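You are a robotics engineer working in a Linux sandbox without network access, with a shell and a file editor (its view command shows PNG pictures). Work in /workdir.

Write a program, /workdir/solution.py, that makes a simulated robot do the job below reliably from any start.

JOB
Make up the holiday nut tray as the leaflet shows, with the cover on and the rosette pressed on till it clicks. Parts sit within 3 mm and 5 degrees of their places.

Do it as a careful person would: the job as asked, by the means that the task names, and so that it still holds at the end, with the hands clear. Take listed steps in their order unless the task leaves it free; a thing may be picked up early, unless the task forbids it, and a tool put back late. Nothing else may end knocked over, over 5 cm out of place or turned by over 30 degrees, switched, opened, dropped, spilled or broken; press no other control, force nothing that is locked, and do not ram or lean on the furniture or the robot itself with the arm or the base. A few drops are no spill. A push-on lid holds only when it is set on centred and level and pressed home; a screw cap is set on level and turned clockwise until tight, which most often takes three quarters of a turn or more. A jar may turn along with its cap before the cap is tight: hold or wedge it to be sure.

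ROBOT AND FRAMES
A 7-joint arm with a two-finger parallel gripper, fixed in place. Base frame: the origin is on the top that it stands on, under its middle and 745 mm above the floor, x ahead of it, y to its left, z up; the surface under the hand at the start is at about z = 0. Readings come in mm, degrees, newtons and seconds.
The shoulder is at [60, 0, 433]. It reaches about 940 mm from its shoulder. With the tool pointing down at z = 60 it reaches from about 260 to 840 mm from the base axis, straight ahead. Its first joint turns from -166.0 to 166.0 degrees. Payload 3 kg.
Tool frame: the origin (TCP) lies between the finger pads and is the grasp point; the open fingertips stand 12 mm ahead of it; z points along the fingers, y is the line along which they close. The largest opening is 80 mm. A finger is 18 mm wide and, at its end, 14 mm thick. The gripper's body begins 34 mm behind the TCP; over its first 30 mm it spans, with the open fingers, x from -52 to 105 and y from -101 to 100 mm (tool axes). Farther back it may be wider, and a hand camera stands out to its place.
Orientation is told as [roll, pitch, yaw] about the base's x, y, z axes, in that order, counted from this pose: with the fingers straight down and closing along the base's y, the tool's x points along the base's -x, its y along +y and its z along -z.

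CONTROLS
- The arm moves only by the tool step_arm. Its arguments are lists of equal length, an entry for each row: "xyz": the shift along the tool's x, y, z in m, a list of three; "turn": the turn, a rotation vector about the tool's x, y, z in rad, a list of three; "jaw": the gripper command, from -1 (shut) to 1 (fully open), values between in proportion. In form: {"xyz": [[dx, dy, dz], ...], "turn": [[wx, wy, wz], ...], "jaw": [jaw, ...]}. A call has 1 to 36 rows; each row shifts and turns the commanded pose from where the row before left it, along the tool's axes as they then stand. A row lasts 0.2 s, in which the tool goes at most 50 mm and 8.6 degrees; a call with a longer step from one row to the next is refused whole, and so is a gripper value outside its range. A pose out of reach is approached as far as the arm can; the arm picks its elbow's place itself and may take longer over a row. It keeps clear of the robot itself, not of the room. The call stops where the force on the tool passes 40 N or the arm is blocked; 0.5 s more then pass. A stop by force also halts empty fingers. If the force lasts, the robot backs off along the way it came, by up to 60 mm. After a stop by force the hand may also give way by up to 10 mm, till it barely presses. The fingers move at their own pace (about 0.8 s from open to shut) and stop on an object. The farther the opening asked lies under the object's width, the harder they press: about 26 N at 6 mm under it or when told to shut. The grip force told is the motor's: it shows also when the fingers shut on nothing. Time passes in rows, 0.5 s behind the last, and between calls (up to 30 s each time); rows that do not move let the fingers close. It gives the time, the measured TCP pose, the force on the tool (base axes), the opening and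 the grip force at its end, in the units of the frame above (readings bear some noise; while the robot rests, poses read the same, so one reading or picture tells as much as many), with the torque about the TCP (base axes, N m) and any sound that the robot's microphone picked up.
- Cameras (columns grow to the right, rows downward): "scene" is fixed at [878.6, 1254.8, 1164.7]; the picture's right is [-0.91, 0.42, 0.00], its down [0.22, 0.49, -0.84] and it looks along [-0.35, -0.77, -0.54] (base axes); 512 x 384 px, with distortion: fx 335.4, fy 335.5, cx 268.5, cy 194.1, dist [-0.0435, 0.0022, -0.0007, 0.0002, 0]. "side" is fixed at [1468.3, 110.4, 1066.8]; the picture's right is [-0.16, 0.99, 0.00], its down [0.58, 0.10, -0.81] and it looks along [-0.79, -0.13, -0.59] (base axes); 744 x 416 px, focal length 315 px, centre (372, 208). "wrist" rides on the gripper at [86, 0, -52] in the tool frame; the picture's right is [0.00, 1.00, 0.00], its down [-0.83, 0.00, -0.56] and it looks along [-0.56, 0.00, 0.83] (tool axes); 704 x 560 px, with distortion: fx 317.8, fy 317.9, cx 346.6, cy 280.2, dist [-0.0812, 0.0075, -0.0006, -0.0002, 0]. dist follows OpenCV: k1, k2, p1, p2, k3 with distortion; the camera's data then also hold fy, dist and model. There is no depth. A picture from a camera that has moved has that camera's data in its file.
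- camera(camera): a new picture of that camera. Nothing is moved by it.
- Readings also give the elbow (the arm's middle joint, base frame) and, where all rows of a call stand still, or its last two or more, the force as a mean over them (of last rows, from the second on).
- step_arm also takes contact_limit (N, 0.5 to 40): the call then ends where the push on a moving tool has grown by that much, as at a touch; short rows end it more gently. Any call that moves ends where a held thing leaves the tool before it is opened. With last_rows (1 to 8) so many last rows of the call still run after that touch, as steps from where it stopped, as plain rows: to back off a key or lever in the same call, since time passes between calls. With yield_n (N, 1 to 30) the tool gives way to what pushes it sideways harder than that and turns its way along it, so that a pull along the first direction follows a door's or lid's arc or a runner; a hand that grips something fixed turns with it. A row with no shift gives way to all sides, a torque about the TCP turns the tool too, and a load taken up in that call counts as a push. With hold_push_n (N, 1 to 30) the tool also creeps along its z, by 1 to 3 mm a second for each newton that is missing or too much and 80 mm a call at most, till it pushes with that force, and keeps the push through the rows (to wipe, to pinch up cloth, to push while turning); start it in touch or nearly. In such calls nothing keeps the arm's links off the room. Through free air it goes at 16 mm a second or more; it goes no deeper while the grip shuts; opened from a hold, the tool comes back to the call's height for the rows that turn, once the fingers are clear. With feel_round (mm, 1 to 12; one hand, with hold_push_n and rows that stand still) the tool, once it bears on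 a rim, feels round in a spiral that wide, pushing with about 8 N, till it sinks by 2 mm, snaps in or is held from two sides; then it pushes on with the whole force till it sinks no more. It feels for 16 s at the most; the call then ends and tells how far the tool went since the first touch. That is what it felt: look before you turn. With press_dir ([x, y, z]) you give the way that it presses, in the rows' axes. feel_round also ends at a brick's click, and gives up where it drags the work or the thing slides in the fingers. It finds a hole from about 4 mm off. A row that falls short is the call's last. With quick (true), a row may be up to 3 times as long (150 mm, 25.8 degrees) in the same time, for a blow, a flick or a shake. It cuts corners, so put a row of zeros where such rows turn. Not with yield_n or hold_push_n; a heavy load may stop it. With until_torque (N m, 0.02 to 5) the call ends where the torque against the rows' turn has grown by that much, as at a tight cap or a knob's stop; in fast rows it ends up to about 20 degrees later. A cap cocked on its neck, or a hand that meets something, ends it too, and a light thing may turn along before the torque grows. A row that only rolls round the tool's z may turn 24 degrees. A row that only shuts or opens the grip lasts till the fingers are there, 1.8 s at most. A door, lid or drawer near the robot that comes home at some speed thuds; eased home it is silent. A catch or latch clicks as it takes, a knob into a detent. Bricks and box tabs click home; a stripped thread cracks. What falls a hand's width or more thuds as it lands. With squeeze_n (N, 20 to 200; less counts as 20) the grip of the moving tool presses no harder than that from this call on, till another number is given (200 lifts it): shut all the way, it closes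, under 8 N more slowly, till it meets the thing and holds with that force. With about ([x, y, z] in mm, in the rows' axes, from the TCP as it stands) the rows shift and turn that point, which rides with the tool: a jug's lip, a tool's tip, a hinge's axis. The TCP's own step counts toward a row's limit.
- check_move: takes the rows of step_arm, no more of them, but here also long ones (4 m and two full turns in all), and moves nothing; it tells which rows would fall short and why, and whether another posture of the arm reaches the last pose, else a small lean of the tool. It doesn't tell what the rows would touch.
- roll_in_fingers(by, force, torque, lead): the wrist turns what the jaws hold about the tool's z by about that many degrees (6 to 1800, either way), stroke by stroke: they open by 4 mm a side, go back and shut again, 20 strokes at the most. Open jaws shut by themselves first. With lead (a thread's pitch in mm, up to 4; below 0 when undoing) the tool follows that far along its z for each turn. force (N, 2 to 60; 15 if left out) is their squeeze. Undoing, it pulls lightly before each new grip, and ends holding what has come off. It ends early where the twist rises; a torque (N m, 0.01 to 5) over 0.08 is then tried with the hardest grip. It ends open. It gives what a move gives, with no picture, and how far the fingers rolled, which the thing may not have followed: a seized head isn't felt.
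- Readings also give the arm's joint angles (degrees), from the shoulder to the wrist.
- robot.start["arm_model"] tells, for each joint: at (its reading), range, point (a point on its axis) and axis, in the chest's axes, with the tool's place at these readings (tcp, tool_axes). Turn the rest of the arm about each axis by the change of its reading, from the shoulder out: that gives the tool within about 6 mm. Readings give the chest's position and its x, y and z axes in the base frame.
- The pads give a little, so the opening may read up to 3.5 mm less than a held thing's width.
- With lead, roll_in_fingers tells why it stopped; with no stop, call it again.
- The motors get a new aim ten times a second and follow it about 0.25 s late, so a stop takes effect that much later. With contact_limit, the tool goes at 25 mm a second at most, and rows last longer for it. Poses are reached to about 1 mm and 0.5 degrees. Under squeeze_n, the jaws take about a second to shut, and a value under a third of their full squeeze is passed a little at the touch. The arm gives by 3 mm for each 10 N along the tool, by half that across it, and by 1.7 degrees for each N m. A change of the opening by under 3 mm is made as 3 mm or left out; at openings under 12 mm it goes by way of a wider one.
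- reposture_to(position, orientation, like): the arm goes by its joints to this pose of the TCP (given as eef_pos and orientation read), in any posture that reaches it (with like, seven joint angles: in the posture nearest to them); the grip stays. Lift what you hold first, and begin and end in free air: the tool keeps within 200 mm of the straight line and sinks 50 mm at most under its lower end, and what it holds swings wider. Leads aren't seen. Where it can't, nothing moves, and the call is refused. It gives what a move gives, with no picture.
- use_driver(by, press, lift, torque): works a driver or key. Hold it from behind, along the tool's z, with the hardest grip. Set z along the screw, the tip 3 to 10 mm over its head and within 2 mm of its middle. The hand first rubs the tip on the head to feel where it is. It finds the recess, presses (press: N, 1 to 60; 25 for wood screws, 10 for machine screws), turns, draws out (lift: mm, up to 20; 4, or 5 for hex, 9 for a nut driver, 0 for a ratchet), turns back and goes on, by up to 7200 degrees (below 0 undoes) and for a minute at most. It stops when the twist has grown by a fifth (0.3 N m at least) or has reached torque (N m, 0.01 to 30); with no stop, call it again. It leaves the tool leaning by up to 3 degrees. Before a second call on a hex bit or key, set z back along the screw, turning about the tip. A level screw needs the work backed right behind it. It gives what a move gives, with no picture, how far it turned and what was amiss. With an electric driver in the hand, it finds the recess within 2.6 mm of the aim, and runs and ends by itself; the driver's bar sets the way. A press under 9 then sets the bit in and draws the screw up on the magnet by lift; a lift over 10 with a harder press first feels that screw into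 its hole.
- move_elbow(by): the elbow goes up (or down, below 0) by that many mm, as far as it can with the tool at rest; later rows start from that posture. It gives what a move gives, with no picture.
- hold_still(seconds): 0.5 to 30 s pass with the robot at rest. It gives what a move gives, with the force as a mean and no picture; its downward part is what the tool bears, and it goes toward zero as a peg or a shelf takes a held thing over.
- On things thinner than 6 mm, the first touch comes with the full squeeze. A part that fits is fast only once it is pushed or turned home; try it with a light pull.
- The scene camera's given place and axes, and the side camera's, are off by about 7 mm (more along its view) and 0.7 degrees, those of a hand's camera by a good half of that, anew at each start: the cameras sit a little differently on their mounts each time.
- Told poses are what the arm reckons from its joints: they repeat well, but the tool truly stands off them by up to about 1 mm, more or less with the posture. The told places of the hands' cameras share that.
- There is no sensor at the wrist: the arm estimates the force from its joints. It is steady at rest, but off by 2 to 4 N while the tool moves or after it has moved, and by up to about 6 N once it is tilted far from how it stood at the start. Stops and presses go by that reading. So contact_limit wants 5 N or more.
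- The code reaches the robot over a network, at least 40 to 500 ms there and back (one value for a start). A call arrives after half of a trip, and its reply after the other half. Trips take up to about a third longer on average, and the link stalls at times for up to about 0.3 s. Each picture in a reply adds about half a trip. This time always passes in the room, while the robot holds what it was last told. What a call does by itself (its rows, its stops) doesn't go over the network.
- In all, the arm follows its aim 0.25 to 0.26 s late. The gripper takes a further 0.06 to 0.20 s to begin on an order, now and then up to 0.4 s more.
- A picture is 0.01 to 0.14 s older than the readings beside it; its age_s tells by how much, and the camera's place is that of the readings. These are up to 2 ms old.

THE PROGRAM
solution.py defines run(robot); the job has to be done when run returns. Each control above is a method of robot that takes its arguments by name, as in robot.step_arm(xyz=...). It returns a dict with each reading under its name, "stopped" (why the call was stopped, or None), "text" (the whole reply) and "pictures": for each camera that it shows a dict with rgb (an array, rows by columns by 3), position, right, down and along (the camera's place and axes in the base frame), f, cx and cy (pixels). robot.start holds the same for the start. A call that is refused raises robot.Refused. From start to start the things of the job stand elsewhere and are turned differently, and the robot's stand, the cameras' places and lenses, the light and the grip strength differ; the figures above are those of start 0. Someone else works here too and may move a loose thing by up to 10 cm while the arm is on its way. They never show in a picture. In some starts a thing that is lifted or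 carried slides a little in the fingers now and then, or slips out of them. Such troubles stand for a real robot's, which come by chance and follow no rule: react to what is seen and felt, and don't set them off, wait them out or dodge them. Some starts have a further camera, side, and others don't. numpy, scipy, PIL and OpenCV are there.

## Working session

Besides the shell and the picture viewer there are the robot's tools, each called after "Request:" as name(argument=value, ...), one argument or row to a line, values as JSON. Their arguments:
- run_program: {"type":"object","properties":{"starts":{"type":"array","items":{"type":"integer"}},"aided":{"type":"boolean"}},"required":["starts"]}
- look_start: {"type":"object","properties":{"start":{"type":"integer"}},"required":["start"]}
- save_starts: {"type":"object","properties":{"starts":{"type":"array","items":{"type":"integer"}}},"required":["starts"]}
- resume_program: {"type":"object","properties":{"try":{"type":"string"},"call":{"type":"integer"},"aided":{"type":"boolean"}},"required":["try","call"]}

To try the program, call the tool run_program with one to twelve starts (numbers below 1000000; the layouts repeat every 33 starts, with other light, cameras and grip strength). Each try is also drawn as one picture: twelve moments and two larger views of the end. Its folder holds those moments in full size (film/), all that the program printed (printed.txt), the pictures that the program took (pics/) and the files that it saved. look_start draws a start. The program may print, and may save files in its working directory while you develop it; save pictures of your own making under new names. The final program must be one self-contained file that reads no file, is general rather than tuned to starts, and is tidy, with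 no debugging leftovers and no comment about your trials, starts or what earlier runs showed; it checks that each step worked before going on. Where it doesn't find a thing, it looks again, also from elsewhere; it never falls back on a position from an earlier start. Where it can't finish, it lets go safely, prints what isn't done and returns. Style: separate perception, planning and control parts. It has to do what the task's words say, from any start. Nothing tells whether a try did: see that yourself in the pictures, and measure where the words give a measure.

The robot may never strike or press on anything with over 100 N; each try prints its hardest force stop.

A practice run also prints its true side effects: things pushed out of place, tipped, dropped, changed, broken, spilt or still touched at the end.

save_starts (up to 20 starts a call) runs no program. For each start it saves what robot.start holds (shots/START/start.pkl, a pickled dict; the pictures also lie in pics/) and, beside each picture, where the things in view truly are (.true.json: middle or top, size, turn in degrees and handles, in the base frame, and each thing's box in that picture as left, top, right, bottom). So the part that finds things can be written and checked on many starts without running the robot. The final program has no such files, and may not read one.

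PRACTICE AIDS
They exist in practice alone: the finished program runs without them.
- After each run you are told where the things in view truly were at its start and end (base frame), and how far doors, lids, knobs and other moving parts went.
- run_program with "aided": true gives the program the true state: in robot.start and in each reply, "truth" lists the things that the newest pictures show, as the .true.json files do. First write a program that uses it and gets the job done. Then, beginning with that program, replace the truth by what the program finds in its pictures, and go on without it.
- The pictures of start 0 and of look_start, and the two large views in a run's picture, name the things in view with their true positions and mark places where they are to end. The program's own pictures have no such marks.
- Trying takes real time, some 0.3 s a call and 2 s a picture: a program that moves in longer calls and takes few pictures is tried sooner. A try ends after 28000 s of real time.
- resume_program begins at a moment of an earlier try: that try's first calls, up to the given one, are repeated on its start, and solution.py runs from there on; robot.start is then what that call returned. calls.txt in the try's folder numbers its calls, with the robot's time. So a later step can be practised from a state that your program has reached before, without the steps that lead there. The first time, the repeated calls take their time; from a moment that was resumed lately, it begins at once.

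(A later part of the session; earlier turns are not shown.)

```bash
cd /workdir && cat src/30_planning.py
```

```text
# =============================================================================
# Planning
# =============================================================================

WRIST_RANGE = (-112.0, 202.0)       # tool yaw against the arm's direction that joint 7 allows
WRIST_REACH = 717.0                 # from the shoulder to the wrist's centre
UPPER_ARM, FOREARM, WRIST_OFFSET, FLANGE_TO_TCP = 326.6, 392.8, 88.0, 207.0
EASY_BEND = -12.0                   # of the tool against the line from elbow to wrist
RETREAT = 50.0                      # how far the hand draws back from a part that it let go
TOWING_OPENING = 16.0
LANDING = 19.0                      # the least height of the TCP when it stands a part aside
CARRY_BOTTOM = 62.0                 # a carried part's foot passes over everything in the tray


def leaflet_points(pose, width):
    return moved(pose, np.vstack([segment((-width / 2, y, 0), (width / 2, y, 0), 14)
                                  for y in np.arange(0, LEAFLET_SIZE[1] + 1, 15)]))


class Obstacles:
    """What the hand, and a part in it, have to keep clear of."""

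    def __init__(self, scene, without=()):
        groups = [(points, 3.0) for points in BASE_BLOCKS]
        if scene.leaflet is not None:
            groups.append((leaflet_points(*scene.leaflet), 10.0))
        groups += [(part_points(part), 0.0) for part in scene.parts if part not in without]
        self.points = np.vstack([points for points, _ in groups])
        self.margins = np.concatenate([np.full(len(points), m) for points, m in groups])

    def clearance(self, pose, boxes):
        """The room left round these boxes of a body at this pose, up to 20 mm."""
        local = moved(inverse(pose), self.points)
        low, high = boxes[:, :, 0].min(axis=0) - 30, boxes[:, :, 1].max(axis=0) + 30
        near = np.all((local > low) & (local < high), axis=1)
        return (box_distance(boxes, local[near]) - self.margins[near]).min(initial=20.0)

    def hand_clearance(self, pose, opening):
        boxes = hand_boxes(opening)
        depths = np.abs(pose[2, :3]) @ np.diff(boxes[2:], axis=2)[..., 0].T / 2
        over_table = (moved(pose, boxes[2:].mean(axis=2))[:, 2] - depths).min() - BOARD_TOP
        return min(self.clearance(pose, boxes), over_table)

    def way_clearance(self, poses, opening, part=None, hold=None):
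        room = min(self.hand_clearance(pose, opening) for pose in poses)
        if part is not None:
            boxes = part_boxes(part)
            room = min([room] + [self.clearance(pose @ hold, boxes) for pose in poses])
        return room


def polar(pose):
    """A tool pose as radius, azimuth, height, yaw against the arm, pitch and roll."""
    offset = pose[:3, 3] - SHOULDER
    yaw, pitch, roll = tool_angles(pose)
    azimuth = heading(offset)
    return np.array([length(offset[:2]), azimuth, pose[2, 3],
                     wrapped(yaw - azimuth, np.mean(WRIST_RANGE) - 180), pitch, roll])


def from_polar(radius, azimuth, z, swivel, pitch=0.0, roll=0.0):
    x, y, _ = moved(turn(z=azimuth), [radius, 0, 0]) + SHOULDER
    return tool_pose((x, y, z), azimuth + swivel, pitch, roll)


def strain(pose):
    """How awkward a tool pose is for the arm: 0 at ease, infinite when out of reach.

    It takes the arm as upright. Close to the base the arm gets farther by leaning its elbow.
    """
    axis = pose[:3, 2]
    flange = pose[:3, 3] - FLANGE_TO_TCP * axis - SHOULDER
    outward = unit(flange * [1, 1, 0])
    across = unit(outward - (outward @ axis) * axis)
    wrist = flange - WRIST_OFFSET * across
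    stretch = max(100.0, length(wrist))
    swivel = wrapped(heading(-across @ pose[:3, :3]), np.mean(WRIST_RANGE) - 180)
    to_end = min(swivel - WRIST_RANGE[0], WRIST_RANGE[1] - swivel)
    if stretch > WRIST_REACH or to_end < 0:
        return np.inf
    at_wrist = np.arccos((FOREARM ** 2 + stretch ** 2 - UPPER_ARM ** 2) / (2 * FOREARM * stretch))
    bend = np.degrees(np.arctan2(-axis[2], axis @ outward) - at_wrist
                      - np.arctan2(-wrist[2], wrist @ outward))
    return (max(0, stretch - 690) + max(0, 235 - stretch) / 3 + max(0, 25 - to_end)
            + max(0, EASY_BEND - bend))


def arc(start, goal, rise=0.0, widen=0.0, lag=0.0):
    """A way round the robot's base, arched up and outward, with its turn early or late."""
    a, b = polar(start), polar(goal)
    span = np.abs(b - a)
    count = int(max(length(goal[:3, 3] - start[:3, 3]) / 22, span[3:].max() / 9,
                    (abs(rise) + abs(widen)) / 12)) + 2
    poses = []
    for share in np.linspace(0, 1, count + 1):
        point = a + share * (b - a)
        arch = np.sin(np.pi * share)
        point[0] += widen * arch
        point[2] += rise * min(1.0, 2.5 * arch)
        point[3] -= lag * arch / np.pi * (b[3] - a[3])
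        poses.append(from_polar(*point))
    return poses


def ways(start, goal, obstacles, opening, part=None, hold=None):
    """Ways from start to goal that touch nothing, the most direct first."""
    needed = min(6.0, obstacles.way_clearance([start, goal], opening, part, hold) - 0.5)
    shapes = itertools.product((0, 25, 60, 120, 220), (0, 40, -40, 90), (0, 1, -1))
    for rise, widen, lag in sorted(shapes, key=lambda s: s[0] + 0.6 * abs(s[1]) + 15 * abs(s[2])):
        poses = arc(start, goal, rise, widen, lag)
        if all(obstacles.way_clearance([pose], opening, part, hold) >= needed for pose in poses):
            yield poses


def paced(poses, step, angle_step=7.5):
    """Rows along the poses, with steps of at most this size and gentle ends."""
    costs = [max(length(b[:3, 3] - a[:3, 3]) / step,
                 length(turn_vector(inverse(a) @ b)) / angle_step, 1e-6)
             for a, b in zip(poses, poses[1:])]
    along = np.r_[0, np.cumsum(costs)]
    for count in itertools.count(1):
        rows = np.arange(count)
        speeds = np.minimum(1, 0.4 * (1 + np.minimum(rows, rows[::-1])))
        if speeds.sum() >= along[-1]:
            break
    marks = np.interp(np.cumsum(speeds) / speeds.sum() * along[-1], along, np.arange(len(poses)))
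    indices = np.minimum(marks.astype(int), len(poses) - 2)
    return [blend(poses[i], poses[i + 1], mark - i) for i, mark in zip(indices, marks)]


def thinned(poses, count):
    return [poses[round(i)] for i in np.linspace(0, len(poses) - 1, min(count, len(poses) - 1) + 1)[1:]]


def survey_poses(further):
    """Poses high over the table that see all of it; a further survey takes other ones."""
    offset = 15 * further
    outer = [from_polar(520, azimuth - offset, 400, 0, 8) for azimuth in range(65, -86, -30)]
    inner = [from_polar(400, azimuth + offset, 400, 180, 10) for azimuth in range(-95, 41, 45)]
    return outer + inner


def view_poses(target, swivel, mount, distance, best_pitch):
    """Tool poses from which the camera sees the target, the best first."""
    yaw = heading(target - SHOULDER) + swivel
    for farther, change in itertools.product((0, 60, 130), (0, -10, 12, -20, 24)):
        pose = tool_pose((0, 0, 0), yaw, best_pitch + change)
        spot = moved(pose @ mount @ turn(x=6), [0, 0, distance + farther])
        pose = shift(*(target - spot)) @ pose
        if strain(pose) < 8:
            yield pose


# For each kind of part: the openings to approach it with, the opening that lets it go,
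# the least opening that still holds it, and from how far back it is looked at.
Handling = collections.namedtuple("Handling", "openings release least standoff")
HANDLING = {"divider": Handling((24, 16), 20, 1.0, 110), "cup": Handling((72, 60), 56, 30, 85),
            "cover": Handling((46, 32), 40, 12, 90), "rosette": Handling((66, 54), 58, 30, 85)}

# A plan takes a part at the tool pose and lets it go at the release pose: in its seat, or aside.
Plan = collections.namedtuple("Plan", "cost part tool grip opening release aside")


def alike(part, pose):
    """The poses in which the part looks the same as in this one."""
    return [pose @ turn(z=yaw) for yaw in range(0, 360, 10 if part.is_round else 180)]


def grips(part, seat):
    """Tool poses in the part's frame that hold it well, each with a cost."""
    def over(tips, x=0.0, yaw=0.0, pitch=0.0):
        angle = np.radians(abs(pitch))
        return tool_pose((x, 0, tips + FINGERTIP * np.cos(angle) + 9 * np.sin(angle)), yaw, pitch)

    if part.kind == "divider":
        x = min(0.0, seat[0, 3] + 2 - DIVIDER_LENGTH[part.variety] / 2)     # one end stays in sight
        return [(2 * abs(pitch), over(10, x, 0, pitch)) for pitch in (0, 8, -8, 16)]
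    if part.kind == "cover":
        return [(abs(pitch) + 8 * (yaw % 90 > 0), over(COVER_HEIGHT + 2.5, 0, yaw, pitch))
                for yaw in range(0, 180, 15) for pitch in (0, 10, -10, 20)]
    if part.kind == "cup":
        return [(abs(pitch) / 2, over(25, pitch=pitch)) for pitch in (0, 10, -10, 20, -20, 28, 35, 41)]
    return [(abs(pitch), over(2, pitch=pitch)) for pitch in (0, 10, -10)]


def approach_cost(tool, opening, standoff, obstacles):
    """The cost of coming to a tool pose along the fingers and of leaving it upward."""
    poses = [tool, tool @ shift(z=-standoff), shift(z=55) @ tool]
    cost = max(strain(pose) for pose in poses)
    if cost < np.inf:
        poses += [tool @ shift(z=-18), tool @ shift(z=-45), shift(z=25) @ tool]
        room = obstacles.way_clearance(poses, opening)
        cost += np.inf if room < 1 else 4 * max(0, 8 - room)
    return cost


def swing(start, goal):
    """The cost of the wrist's turn between two tool poses."""
    return 0.04 * abs(polar(goal)[3] - polar(start)[3])


def placings(part, grip, seat, obstacles):
    """The poses in which the part can be let go in its seat with this grip, with their costs."""
    costed = [(approach_cost(pose @ grip, HANDLING[part.kind].release, RETREAT, obstacles), pose)
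              for pose in alike(part, seat)]
    return [(cost, pose) for cost, pose in costed if cost < np.inf]


def pick_plans(scene, part, seat, hand, camera_seat):
    """Ways to take the part such that it can be put in its seat, the best first."""
    obstacles, handling = Obstacles(scene, [part]), HANDLING[part.kind]
    support, plans = part_points(part)[:, 2].min(), []
    for grip_cost, grip in grips(part, camera_seat):
        picks = []
        for pose, opening in itertools.product(alike(part, part.pose), handling.openings):
            tool = pose @ grip
            if moved(tool, box_corners(hand_boxes(opening)[:2]))[:, 2].min() > support + 1:
                cost = approach_cost(tool, opening, handling.standoff, obstacles)
                picks += [(cost + handling.openings[0] - opening, tool, opening)] * int(cost < np.inf)
        releases = placings(part, grip, seat, obstacles) if picks else []
        releases = sorted(releases, key=lambda pair: pair[0])[:12]
        for cost, tool, opening in sorted(picks, key=lambda pick: pick[0])[:24 * bool(releases)]:
            onward, release = min(((c + swing(tool, pose @ grip), pose @ grip) for c, pose in releases),
                                  key=lambda pair: pair[0])
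            plans.append(Plan(grip_cost + cost + swing(hand, tool) + onward, part, tool, grip,
                              opening, release, False))
    return plans


def landings(scene, part, obstacles):
    """For each pitch of the tool, the best pose over a free spot to let a part go in, with its cost."""
    def room(spot):
        return length((obstacles.points - spot)[:, :2]).min()

    middle = np.mean(scene.free_spots, axis=0)
    spots = [spot for spot in scene.free_spots if room(spot) > 34]
    spots.sort(key=lambda spot: length(spot - middle) / 3 - min(room(spot), 70))
    handling, found = HANDLING[part.kind], []
    for pitch in range(-32, 65, 8):
        poses = [tool_pose(spot + LANDING * UP, yaw, pitch) for spot in spots[:3] for yaw in range(0, 360, 30)]
        costs = [approach_cost(pose, handling.openings[0], RETREAT, obstacles) for pose in poses]
        if min(costs, default=np.inf) < np.inf:
            found.append((min(costs), poses[np.argmin(costs)]))
    return found


def aside_plans(scene, part, hand):
    """Ways to take a round part however it lies, and stand it on a free spot.

    Let go nearly upright, it falls on its foot. One that lies on its head, or can be
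    taken only by its ends, gets as far as its side and is taken again.
    """
    if not part.is_round or not scene.free_spots:
        return []
    obstacles, handling = Obstacles(scene, [part]), HANDLING[part.kind]
    releases, surface, plans = landings(scene, part, obstacles), part_points(part), []
    for yaw, pitch, opening, higher in itertools.product(range(0, 360, 8), range(-24, 57, 8),
                                                         handling.openings, (0, 10)[:1 + (part.kind == "cup")]):
        tool = tool_pose(part.middle + higher * UP, yaw, pitch)
        slant = abs(tool[:3, 1] @ part.pose[:3, 2])
        by_ends = slant > 0.985 and part.kind == "cup"
        if not releases or not (by_ends or slant < (0.15 if part.kind == "cup" else 0.3)):
            continue
        tips = moved(tool, box_corners(hand_boxes(opening)[:2]))[:, 2].min()
        tool = shift(z=max(0, surface[:, 2].min() + 2 - tips)) @ tool
        cost = approach_cost(tool, opening, handling.standoff, obstacles) + 0.2 * abs(pitch)
        cost += handling.openings[0] - opening + 2 * higher + (0 if by_ends else 100 * slant)
        if cost < np.inf:
            hold = inverse(tool) @ part.pose
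            onward, release = min(((c + 1.5 * max(8, tilt(pose @ hold)) + swing(tool, pose), pose)
                                   for c, pose in releases), key=lambda pair: pair[0])
            lowest = moved(release @ inverse(tool), surface)[:, 2].min()
            release = shift(z=max(0, release[2, 3] - LANDING - lowest)) @ release
            plans.append(Plan(cost + onward + swing(hand, tool), part, tool, inverse(hold), opening,
                              release, True))
    return plans


def is_alike(tool, other):
    change = inverse(tool) @ other
    return length(change[:3, 3]) < 10 and length(turn_vector(change)) < 7.5


def rehearsal(hand, plan):
    """Poses along all of a plan, for the arm to check."""
    before = plan.tool @ shift(z=-HANDLING[plan.part.kind].standoff)
    lifted, over = shift(z=55) @ plan.tool, shift(z=55) @ plan.release
    return [*thinned(arc(hand, before), 12), plan.tool, lifted, *thinned(arc(lifted, over), 14),
            plan.release]


def raised(part, tool, hold, bottom):
    """The tool pose, raised till the lowest point of the held part is at this height."""
    lowest = moved(tool @ hold, box_corners(part_boxes(part)))[:, 2].min()
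    return shift(z=max(0.0, bottom - lowest)) @ tool


def lifting_way(part, tool, hold, opening, obstacles):
    """The way up with a part just gripped; from under an overhang it is drawn out first."""
    low, top = shift(z=7) @ tool, raised(part, tool, hold, CARRY_BOTTOM)
    needed = min(5.0, obstacles.way_clearance([low], opening, part, hold)) - 1
    outward = unit((part.middle - SHOULDER) * [1, 1, 0])
    if not part.is_round:
        outward = max((levelled(part.pose) @ turn(z=yaw) for yaw in range(0, 360, 90)),
                      key=lambda pose: pose[:3, 0] @ outward)[:3, 0]
    for distance in range(0, 131, 10):
        aside = shift(*(distance * outward))
        poses = [blend(low, aside @ low, share) for share in (0.3, 0.6, 1)]
        poses += [aside @ blend(low, top, share) for share in np.linspace(0.2, 1, 5)]
        if obstacles.way_clearance(poses, opening, part, hold) >= needed:
            return [low, aside @ low, aside @ top] if distance else [top]
    return [top]


HOVER = {"divider": 48, "cup": 48, "cover": 48, "rosette": 22}    # heights over the seat


def entry_way(part):
    """Poses of a part, in the frame of its seat, that lead from just above it down into it.

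    A divider has little play along its length. One end goes into its slot first and is
    slid against the slot's back; that puts the other end over its own slot.
    """
    if part.kind == "divider":
        leaning = turn(y=3.5)
        return [shift(-1.8, 0, 36) @ leaning, shift(-1.8, 0, 19) @ leaning,
                shift(1.6, 0, 19) @ leaning, shift(1.0, 0, 13), shift(z=7), shift(z=-4)]
    if part.kind == "rosette":
        return [shift(z=11), shift(z=-3), np.eye(4)]
    return [shift(z=28 if part.kind == "cup" else 27), shift(z=5), shift(z=-4)]


def cover_room(scene, tray_pose):
    """The room that the robot's base and the leaflet leave the cover over a tray at this pose."""
    obstacles, boxes = Obstacles(scene, scene.parts), part_boxes(Part("cover", "", tray_pose))
    return min(obstacles.clearance(tray_pose @ shift(z=z), boxes) for z in (TRAY_FLOOR, CARRY_BOTTOM))


def crowding(scene, tray_pose):
    """How badly a tray at this pose stands: in the cover's way, or close to the robot."""
    nearness = max(0, 290 - length((tray_pose[:3, 3] - SHOULDER)[:2]))
    return 10 * max(0, 12 - cover_room(scene, tray_pose)) + nearness


def towing_plans(scene, farthest):
    """Ways to draw the tray, by the inside of a wall, to where it has more room.

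    Each is the tool pose at which the fingers touch the wall, and the shift from there.
    """
    tray, now = scene.tray, crowding(scene, scene.tray.pose)
    loose = np.vstack([part_points(part) for part in scene.parts if part is not tray and not part.placed])
    slab = np.array([((-TRAY_SLAB[0], TRAY_SLAB[0]), (-TRAY_SLAB[1], TRAY_SLAB[1]), (0, TRAY_TOP))])

    def room(pose):
        return min(40.0, box_distance(slab, moved(inverse(pose), loose)).min())

    options = []
    for quarter, slant, distance in itertools.product(range(4), range(-16, 17, 4), range(10, farthest + 1, 10)):
        frame, wall = tray.pose @ turn(z=90 * quarter), TRAY_INSIDE[quarter % 2]
        pull = distance * (frame @ turn(z=slant))[:3, 0]
        after = shift(*pull) @ tray.pose
        gain = now - crowding(scene, after) - 0.3 * distance - 0.2 * abs(slant)
        if gain > 10 and room(after) > room(tray.pose) - 1:
            spot = (wall - 9, wall * np.tan(np.radians(slant)), TRAY_TOP - 2)
            options += [(gain, frame @ tool_pose(spot, yaw), pull) for yaw in (0, 180)]
    before, beyond = Obstacles(scene), Obstacles(scene, [tray, *(p for p in scene.parts if p.placed)])
    for _, touch, pull in sorted(options, key=lambda option: -option[0]):
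        if approach_cost(shift(*(-8 * unit(pull))) @ touch, TOWING_OPENING, 80, before) \
                + approach_cost(shift(*pull) @ touch, TOWING_OPENING, RETREAT, beyond) < 60:
            yield touch, pull
```

```bash
cd /workdir && cat src/10_vision.py src/25_eyes.py
```

```text
# =============================================================================
# Perception: pictures, colours and fitting a shape's edges to them
# =============================================================================

MARGIN = 48                         # pixels added round a picture when its lens is straightened


def ramp(values, low, high):
    return np.clip((values - low) / (high - low), 0, 1).astype(np.float32)


def told_pose(picture):
    """The camera's pose as the robot reckons it."""
    axes = np.transpose([picture["right"], picture["down"], picture["along"]])
    pose = shift(*picture["position"])
    pose[:3, :3] = Rotation.from_matrix(axes).as_matrix()
    return pose


def colour_cast(rgb):
    """The camera's tint, from the bright and nearly grey pixels of a picture."""
    pixels = np.log(cv2.resize(rgb, None, fx=0.2, fy=0.2, interpolation=cv2.INTER_AREA) + 6.0)
    pixels = pixels.reshape(-1, 3)
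    tint = pixels - pixels[:, [1]]
    usable = (pixels[:, 1] > np.log(70)) & (pixels.max(axis=1) < np.log(245))
    cast = np.array([0.02, 0.0, -0.04])
    for width in (0.14, 0.10, 0.07, 0.05):
        grey = usable & (length(tint - cast) < width)
        if grey.any():
            cast = np.median(tint[grey], axis=0)
    return cast


class Camera:
    """The wrist camera's lens, tint and seat on the hand."""

    def __init__(self, picture, tool):
        self.seat = inverse(tool) @ told_pose(picture)
        self.correction = np.eye(4)             # its true pose in the frame of its told pose
        self.calibrated = False
        self.cast = colour_cast(picture["rgb"])
        height, width = picture["rgb"].shape[:2]
        self.focal = float(picture["f"])
        self.centre = np.array([picture["cx"], picture["cy"]]) + MARGIN
        lens = np.array([[picture["f"], 0, picture["cx"]],
                         [0, picture.get("fy", picture["f"]), picture["cy"]], [0, 0, 1]])
        straight = np.array([[self.focal, 0, self.centre[0]],
                             [0, self.focal, self.centre[1]], [0, 0, 1]])
        self.size = (width + 2 * MARGIN, height + 2 * MARGIN)
        self.source = cv2.initUndistortRectifyMap(lens, np.array(picture.get("dist", [0.0] * 5)),
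                                                  None, straight, self.size, cv2.CV_32FC1)
        x, y = self.source
        self.covered = (x > 1) & (x < width - 2) & (y > 1) & (y < height - 2)

    @property
    def mount(self):
        """Its true pose in the tool frame."""
        return self.seat @ self.correction


class View:
    """One picture of the wrist camera, freed of the lens's distortion."""

    def __init__(self, camera, picture, opening):
        self.camera, self.told, self.opening = camera, told_pose(picture), opening
        self.rgb = cv2.remap(np.ascontiguousarray(picture["rgb"]), *camera.source,
                             cv2.INTER_CUBIC, borderMode=cv2.BORDER_REPLICATE)
        self.smooth = cv2.GaussianBlur(self.rgb.astype(np.float32), (0, 0), 0.7)
        self.maps = {}

    @property
    def pose(self):
        return self.told @ self.camera.correction

    @property
    def tool(self):
        return self.told @ inverse(self.camera.seat)

    def project(self, points):
        """The pixels of points in the base frame, and their depths."""
        local = moved(inverse(self.pose), points)
        depth = local[..., 2]
        pixels = local[..., :2] / np.maximum(depth, 5)[..., None]
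        return pixels * self.camera.focal + self.camera.centre, depth

    def paint(self, mask, points, value, grow):
        """Fills the outline of these points, grown by some pixels, in a mask."""
        pixels, depth = self.project(points)
        if np.any(depth > 5):
            hull = cv2.convexHull(np.round(pixels).astype(np.int32))
            cv2.fillConvexPoly(mask, hull, value)
            cv2.polylines(mask, [hull], True, value, 2 * grow + 1)

    def clear(self, covers=BASE_BLOCKS):
        """The pixels that neither the hand nor these sets of points hide."""
        mask = self.camera.covered.astype(np.uint8)
        boxes = hand_boxes(self.opening)[:8]
        for box in boxes:
            self.paint(mask, moved(self.tool, box_corners([box])), 0,
                       3 if self.camera.calibrated else 26)
        for points in covers:
            self.paint(mask, points[self.project(points)[1] > 5], 0, 2)
        return mask

    def colour(self, name):
        """How much each pixel looks like the named colour, from 0 to 1."""
        if not self.maps:
            logs = np.log(np.maximum(self.smooth, 0) + 6) - self.camera.cast.astype(np.float32)
            self.maps = {"r": logs[..., 0] - logs[..., 1], "b": logs[..., 2] - logs[..., 1],
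                         "light": logs.mean(axis=2)}
        if name not in self.maps:
            self.maps[name] = COLOURS[name](self.maps["r"], self.maps["b"], self.maps["light"])
        return self.maps[name]


def darker(light, size):
    """By how much each pixel is darker than the light surfaces near it."""
    small = cv2.resize(light, None, fx=0.25, fy=0.25, interpolation=cv2.INTER_AREA)
    window = np.ones((size // 4, size // 4), np.uint8)
    small = cv2.blur(cv2.morphologyEx(small, cv2.MORPH_CLOSE, window), window.shape)
    return cv2.resize(small, light.shape[::-1]) - light


# Each takes log(red / green), log(blue / green) and the log of the brightness.
COLOURS = {
    "red": lambda r, b, light: ramp(r - np.abs(b) * np.where(b < 0, 1.1, 0.8), 0.16, 0.48),
    "blue": lambda r, b, light: ramp(b - r, 0.14, 0.42) * ramp(b, 0.06, 0.2) * ramp(r, 0.14, 0.02),
    "green": lambda r, b, light: ramp(-r, 0.04, 0.24) * ramp(b, 0.1, -0.04) * ramp(b - r, -0.2, 0),
    "purple": lambda r, b, light: ramp(b, 0.1, 0.34) * ramp(r, 0.04, 0.18) * ramp(b - r, -0.25, -0.05),
    "gold": lambda r, b, light: ramp(-b, 0.3, 0.56) * ramp(r + b, 0.0, -0.2),
    "brown": lambda r, b, light: (ramp(r - b, 0.06, 0.26) * ramp(r + 0.8 * b, -0.06, 0.04)
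                                  * ramp(r, 0.62, 0.45) * ramp(darker(light, 100), 0.1, 0.45)),
    "white": lambda r, b, light: ramp(darker(light, 120), 0.75, 0.25) * ramp(np.hypot(r, b), 0.24, 0.13),
    "cream": lambda r, b, light: ramp(r - b, 0.015, 0.05) * ramp(r - b, 0.22, 0.14) * ramp(light, 4, 4.4),
    "glass": lambda r, b, light: cv2.GaussianBlur(6 * (b - r), (0, 0), 1.0),
}


def sample(image, pixels):
    pixels = pixels.astype(np.float32)
    return cv2.remap(image, pixels[..., 0], pixels[..., 1], cv2.INTER_LINEAR)


class Edges:
    """Points along a shape's edges. One shows where just one of its two faces is in sight."""

    def __init__(self, groups):
        self.point, self.along, self.outward, self.face, self.other_face = (
            np.concatenate(column) for column in zip(*groups))


def edge(start, end, face, other_face, spacing, outward=None):
    count = max(1, round(length(end - start) / spacing))
    points = start + ((np.arange(count) + 0.5) / count)[:, None] * (end - start)
    outward = face + other_face if outward is None else outward
    return (points, *(np.tile(vector, (count, 1))
                      for vector in (unit(end - start), outward, face, other_face)))


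def swept(loops, spacing, hollow=False):
    """The edges of a solid given by anticlockwise loops of corners, from its foot up.

    The loops of a hollow solid go on over its top and down its inside.
    """
    loops = np.array(loops, float)
    above, ahead = np.roll(loops, -1, axis=0), np.roll(loops, -1, axis=1)
    faces = unit(np.cross(ahead - loops, above - loops))
    below = np.roll(faces, 1, axis=0)
    if not hollow:
        faces[-1], below[0] = UP, -UP
    groups = []
    for level, corner in np.ndindex(loops.shape[:2]):
        here = level, corner
        groups.append(edge(loops[here], ahead[here], faces[here], below[here], spacing))
        if not hollow and level < len(loops) - 1:
            groups.append(edge(loops[here], above[here], faces[here],
                               faces[level, corner - 1], spacing))
    return groups


def lathed(profile, spacing, count=40):
    return swept([ring(radius, z, count) for radius, z in profile], spacing)


def mouth(radius, middle, count=40):
    """The edge of a round opening in a top face."""
    loop = ring(radius, 0, count)
    return [edge(loop[i - 1] + middle, loop[i] + middle, UP, 0 * UP, 100, -loop[i]) for i in range(count)]


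def line_loop(loop, spacing):
    """A line that shows from all sides."""
    loop = np.array(loop, float)
    groups = []
    for start, end in zip(np.roll(loop, 1, axis=0), loop):
        outward = np.cross(unit(end - start), UP)
        groups.append(edge(start, end, UP, -UP, spacing, outward + UP / 7))
    return groups


class Matches:
    """Where a picture shows the edges of a posed shape, across each edge in pixels."""

    def __init__(self, view, clear, edges, pose, colour, reach):
        sight = moved(inverse(pose), view.pose[:3, 3]) - edges.point
        shows = ((sight * edges.face).sum(axis=1) > 0) != ((sight * edges.other_face).sum(axis=1) > 0)
        points = moved(pose, edges.point[shows])
        pixels, depth = view.project(points)
        along = view.project(points + edges.along[shows] @ pose[:3, :3].T)[0] - pixels
        outward = view.project(points + unit(edges.outward[shows]) @ pose[:3, :3].T)[0] - pixels
        normal = unit(along[:, ::-1] * [1, -1])
        normal *= np.sign((normal * outward).sum(axis=1))[:, None]
        seen = (depth > 20) & (length(along) * depth > 0.25 * view.camera.focal)
        if seen.any():
            probes = pixels[:, None] + np.array([-3, 3])[:, None] * normal[:, None]
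            seen &= sample(clear, probes).min(axis=1) > 0
        self.share = seen.sum() / max(1, shows.sum())
        self.points, self.pixels, self.normal = points[seen], pixels[seen], normal[seen]
        self.offset = self.strength = np.zeros(seen.sum())
        self.gradient = np.zeros((seen.sum(), 3))
        if seen.any():
            self.gradient = np.stack([((view.project(self.points + 0.1 * axis)[0] - self.pixels)
                                       * self.normal).sum(axis=1) / 0.1 for axis in np.eye(3)], 1)
            scale = view.camera.focal / depth[seen].mean()
            self.search(view, clear, colour, max(2.5, reach * scale), scale)

    def search(self, view, clear, colour, reach, scale):
        """Finds where the colour ends, then the steepest change of the picture next to that.

        With no colour any change counts; "rim" stands for a thin gold line behind glass.
        """
        steps = np.arange(-np.ceil(reach) - 4, np.ceil(reach) + 4.1, 0.5)
        lines = self.pixels[:, None] + steps[:, None] * self.normal[:, None]
        rgb = sample(view.smooth, lines)
        sharp = length(ndimage.gaussian_filter1d(rgb, 1.5, axis=1, order=1))
        if colour is None:
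            mark = 18 * sharp / (length(rgb) + 30)
        elif colour == "rim":
            width = max(2.5, 1.8 * scale)
            tint = sample(view.colour("glass"), lines)
            sharp = ndimage.gaussian_filter1d(tint, width, axis=1, order=2, truncate=6) * width ** 2
            mark = 2.5 * (sharp - width * np.abs(ndimage.gaussian_filter1d(tint, width, axis=1, order=1)))
        else:
            mark = -7 * ndimage.gaussian_filter1d(sample(view.colour(colour), lines), 2, axis=1, order=1)
        mark[:, :8] = mark[:, -8:] = 0
        mark *= ndimage.minimum_filter1d(sample(clear, lines), 7, axis=1)
        best = (np.tanh(1.5 * mark) * np.exp(-0.5 * (steps / reach) ** 2)).argmax(axis=1)
        rows = np.arange(len(best))
        self.strength = ramp(mark[rows, best], 0.08, 0.3)
        best = np.clip(best, 4, len(steps) - 5)
        best += sharp[rows[:, None], best[:, None] + np.arange(-3, 4)].argmax(axis=1) - 3
        before, peak, after = (sharp[rows, best + i] for i in (-1, 0, 1))
        bend = np.minimum(before - 2 * peak + after, -1e-6)
        self.offset = steps[best] + 0.5 * np.clip(0.5 * (before - after) / bend, -1, 1)

    def slopes(self, frame):
        """How the edges move in the picture for each mm and degree that they move in a frame."""
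        gradient = self.gradient @ frame[:3, :3]
        return np.hstack([gradient, np.radians(np.cross(moved(inverse(frame), self.points), gradient))])

    def hits(self):
        """For each edge point, how clearly the picture has an edge right there."""
        slack = 1.2 + 0.35 * length(self.gradient)
        return self.strength * (np.abs(self.offset) < slack)


def motion(step):
    return shift(*step[:3]) @ turn(*step[3:])


def motion_of(pose):
    return np.r_[pose[:3, 3], turn_vector(pose)]


def robust_step(slopes, offsets, strength, prior, spread):
    """The step that explains most of the offsets, and how closely it is known."""
    step = np.zeros(len(spread))
    scale = max(0.7, np.sqrt(np.average(offsets ** 2, weights=strength + 1e-6)))
    for shrink in (1.5, 1, 0.7, 0.5, 0.35, 0.35):
        misses = (offsets - slopes @ step) / max(0.7, scale * shrink)
        weights = 0.5 * strength / (1 + misses ** 2) ** 2
        normal = slopes.T @ (slopes * weights[:, None]) + np.diag(1 / spread ** 2)
        step = np.linalg.solve(normal, slopes.T @ (weights * offsets) + prior / spread ** 2)
    return step, np.sqrt(np.diag(np.linalg.inv(normal)))


class Fit:
    """A shape's pose fitted to pictures, with how much of it they show and bear out.

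    The shape is a list of (edges, colour inside them). The spread tells by how many mm
    and degrees, along and about its own axes, the pose may be off the given one.
    """

    def __init__(self, shape, pose, sights, spread, reaches=(6, 3, 1.5, 0.5), pivot=0.0):
        anchor = pose @ shift(z=pivot)
        self.pose, self.doubt = pose, np.array(spread, float)
        for reach in reaches:
            frame = self.pose @ shift(z=pivot)
            found = self.match(shape, sights, reach)
            if not any(len(m.points) for m in found):
                break
            step, self.doubt = robust_step(
                np.vstack([m.slopes(frame) for m in found]), np.concatenate([m.offset for m in found]),
                np.concatenate([m.strength for m in found]), motion_of(inverse(frame) @ anchor),
                np.array(spread, float))
            self.pose = frame @ motion(step) @ shift(z=-pivot)
        self.found = self.match(shape, sights, 0.5)
        hits = [np.concatenate([m.hits() for m in self.found[i::len(shape)]] + [[]])
                for i in range(len(shape))]
        self.scores = [h.sum() / (len(h) + 2) for h in hits]
        self.quality = np.mean([score for score, h in zip(self.scores, hits) if len(h) > 3] or 0)
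        self.shown = sum(m.share for m in self.found) / len(shape)

    def match(self, shape, sights, reach):
        return [Matches(view, clear, edges, self.pose, colour, reach)
                for view, clear in sights for edges, colour in shape]
WORK_AREA = ((-250, -750), (1050, 750))
WANTED = collections.Counter((step.kind, step.variety) for step in leaflet_steps())

# By how many mm and degrees, along and about its own axes, a part may be off in the fingers.
HOLD_SPREAD = {"divider": (3, 1, 2, 0.5, 3, 1), "cup": (3, 1, 5, 1, 12, 0.01),
               "cover": (2, 2, 2, 3, 3, 4), "rosette": (0.8, 1, 3, 2, 8, 0.01)}
# And by how many it may be off its seat after it was put there.
SEAT_SPREAD = {"divider": (0.01, 0.3, 6, 0.01, 3, 0.15), "cup": (5, 5, 0.6, 2, 2, 0.01),
               "cover": (3, 3, 5, 2, 2, 2), "rosette": (0.6, 0.6, 4, 3, 3, 0.01)}
SEAT_TOLERANCE = 2.5
# The heights at which a part that was moved or dropped is looked for standing.
FLOORS = {"divider": (BOARD_TOP, TRAY_FLOOR), "cup": (BOARD_TOP,), "rosette": (BOARD_TOP,),
          "cover": (5, 20, TRAY_TOP, 50)}


def hides(block, eye, points):
    """Whether the box round a block stands between the eye and any of the points."""
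    rays = points - eye
    bounds = np.array([block.min(axis=0), block.max(axis=0)]) - eye
    shares = bounds[:, None] / np.where(rays == 0, 1e-9, rays)
    enter, leave = shares.min(axis=0).max(axis=1), shares.max(axis=0).min(axis=1)
    return bool(np.any((enter < leave) & (enter < 0.98) & (leave > 0)))


def area_round(point, reach):
    return point[:2] - reach, point[:2] + reach


class Eyes:
    """Keeps the scene up to date from pictures of the wrist camera."""

    def __init__(self, camera, scene):
        self.camera, self.scene = camera, scene

    def sights(self, views, part):
        """The views, each with the pixels in which nothing hides this part, or the cover's knob."""
        points = moved(part.pose, part_blocks(part)[0]) if part.kind == "cover" else part_points(part)
        sights = []
        for view in views:
            covers = list(BASE_BLOCKS)
            for other in self.scene.parts:
                if other is not part:
                    back = inverse(other.pose)
                    eye, local = moved(back, view.pose[:3, 3]), moved(back, points)
                    covers += [moved(other.pose, block) for block in part_blocks(other)
                               if hides(block, eye, local)]
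            sights.append((view, view.clear(covers)))
        return sights

    def fit(self, part, views, slack=6):
        sights = self.sights(views, part)
        if part.kind == "tray":
            cups = [other for other in self.scene.parts if other.kind == "cup" and other.placed]
            if len(cups) < 9:
                return fit_part(part, levelled(part.pose), sights, slack)
            return fit_part(part, levelled(part.pose), [(view, view.clear()) for view in views], slack,
                            shape=full_tray_looks(part, cups))
        if part.placed and part.kind == "cover":
            return fit_part(part, levelled(part.pose, TRAY_FLOOR), sights, slack, 0.1, 0.2,
                            looks(part.kind, part.variety, True))
        fit = fit_part(part, part.pose, sights, slack)
        floor = min((0, BOARD_TOP, TRAY_FLOOR), key=lambda z: abs(z - fit.pose[2, 3]))
        if part.is_round and tilt(fit.pose) < 10 and abs(floor - fit.pose[2, 3]) < 4:
            standing = fit_part(part, levelled(fit.pose, floor), sights, 4, 0.1, 0.3)
            if standing.quality > fit.quality - 0.08:
                return standing
        return fit

    def track(self, part, views, slack=6):
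        """Refines a part's pose. False if the pictures do not show it there."""
        fit = self.fit(part, views, slack)
        in_sight = fit.shown > 0.2 or (fit.shown > 0.08 and fit.quality > 0.75 and max(fit.doubt[:2]) < 0.6)
        if fit.quality < GOOD_FIT[part.kind] or not in_sight:
            return False
        self.scene.move(part, fit.pose)
        return True

    def sits(self, part, seat, views):
        """Whether the pictures show a part in its seat. If they show it near that, it is noted."""
        seat = seat if part.is_round else nearest_alike(seat, part.pose)
        fit = Fit(looks(part.kind, part.variety, True), seat, self.sights(views, part),
                  SEAT_SPREAD[part.kind], (5, 3.5, 2.5, 1.5, 0.5), PIVOT[part.kind])
        if fit.quality < 0.85 * GOOD_FIT[part.kind] or fit.shown < 0.1:
            return False
        part.pose = fit.pose
        return seat_error(part, seat) < SEAT_TOLERANCE

    def is_free(self, part, middle):
        """Whether a part can be at this point: not within another one or behind the leaflet."""
        if self.scene.leaflet is not None:
            sheet, width = self.scene.leaflet
            along, behind, _ = moved(inverse(levelled(sheet)), middle)
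            if abs(along) < width / 2 and behind > 0:
                return False
        for other in self.scene.parts:
            if other is part or other.kind == "tray":
                continue
            if other.kind == "cover":
                distance = length(moved(other.pose, [0, 0, KNOB_TOP - 8]) - middle)
            else:
                distance = box_distance(part_boxes(other), moved(inverse(other.pose), [middle]))[0]
            if distance < (2 if part.kind == "divider" else 10) + 6 * (part.kind == other.kind):
                return False
        return True

    def take_stock(self, views):
        """Adds the parts that the pictures show and that are still missing. True if none is."""
        sights = [(view, view.clear()) for view in views]
        coloured = [colour for kind, colour in WANTED if kind == "cup" and colour != "white"]
        for kind, varieties in (("cup", coloured), ("cup", ["white"]), ("divider", DIVIDER_LENGTH),
                                ("cover", [""]), ("rosette", [""])):
            missing = [v for v in varieties if len(self.scene.all(kind, v)) < WANTED[kind, v]]
            for variety, fit in candidates(kind, missing, sights, WORK_AREA) if missing else []:
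                part = Part(kind, variety, fit.pose)
                if (fit.quality >= GOOD_FIT[kind] and self.is_free(part, part.middle)
                        and len(self.scene.all(kind, variety)) < WANTED[kind, variety]):
                    self.scene.parts.append(part)
        return all(len(self.scene.all(*sort)) == count for sort, count in WANTED.items())

    def recognise(self, part, views, area):
        """Looks in an area for a part that is no longer where it was."""
        sights = [(view, view.clear()) for view in views]
        if part.kind == "tray":
            pose = find_tray(sights, area)
            if pose is not None:
                self.scene.move(part, nearest_alike(pose, part.pose))
            return pose is not None and self.track(part, views)

        def credible(fit):
            return (fit.quality >= GOOD_FIT[part.kind] and fit.shown > 0.3
                    and self.is_free(part, moved(fit.pose, [0, 0, part.height / 2])))

        fits = [fit for floor in FLOORS[part.kind]
                for _, fit in candidates(part.kind, [part.variety], sights, area, floor) if credible(fit)]
        if part.is_round and len(views) > 1 and all(fit.quality < 0.75 for fit in fits):
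            fits += filter(credible, fallen_fits(part, sights, area, functools.partial(self.is_free, part)))
        if fits:
            pose = max(fits, key=lambda fit: fit.quality).pose
            part.pose = pose if part.is_round else nearest_alike(pose, part.pose)
        return bool(fits)

    def check_neighbours(self, part, view):
        """Updates the loose parts next to this one that have left their places."""
        for other in self.scene.parts:
            if other is not part and not other.placed and other.is_round \
                    and length(other.middle - part.middle) < 160:
                fit = self.fit(other, [view])
                if fit.shown > 0.5 and fit.quality < 0.7 * GOOD_FIT[other.kind]:
                    self.recognise(other, [view], area_round(other.middle, 140))

    def in_hand(self, part, view):
        """The fit of the held part. It may have slid; that it has swung too takes clear evidence."""
        sights, spread = [(view, view.clear(()))], np.array(HOLD_SPREAD[part.kind])
        pivot = moved(inverse(part.pose), view.tool[:3, 3])[2]

        def fitted(swung, spread):
            start = view.tool @ turn(y=swung) @ inverse(view.tool) @ part.pose
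            return Fit(looks(part.kind, part.variety), start, sights, spread, (7, 5, 3.5, 2.5, 1.5, 0.5), pivot)

        slid = fitted(0, spread * [1, 1, 1, 1, 1 if part.kind == "cover" else 0.02, 1])
        if slid.quality > 0.8:
            return slid
        swung = max((fitted(angle, spread) for angle in (0, 12, -12, 25, -25)), key=lambda fit: fit.quality)
        return swung if swung.quality > max(0.65, slid.quality + 0.15) else slid


def nearest_alike(pose, other):
    """The pose or its half turn, whichever is turned more like the other."""
    return pose if pose[:3, 0] @ other[:3, 0] > 0 else pose @ turn(z=180)


def seat_error(part, seat):
    """How far the ends of a part's axis, or its corners, are from where they belong."""
    if part.is_round:
        points = [(0, 0, part.height / 4), (0, 0, part.height)]
    else:
        points = box_corners(part_boxes(part))
    return length(moved(part.pose, points) - moved(seat, points)).max()
```

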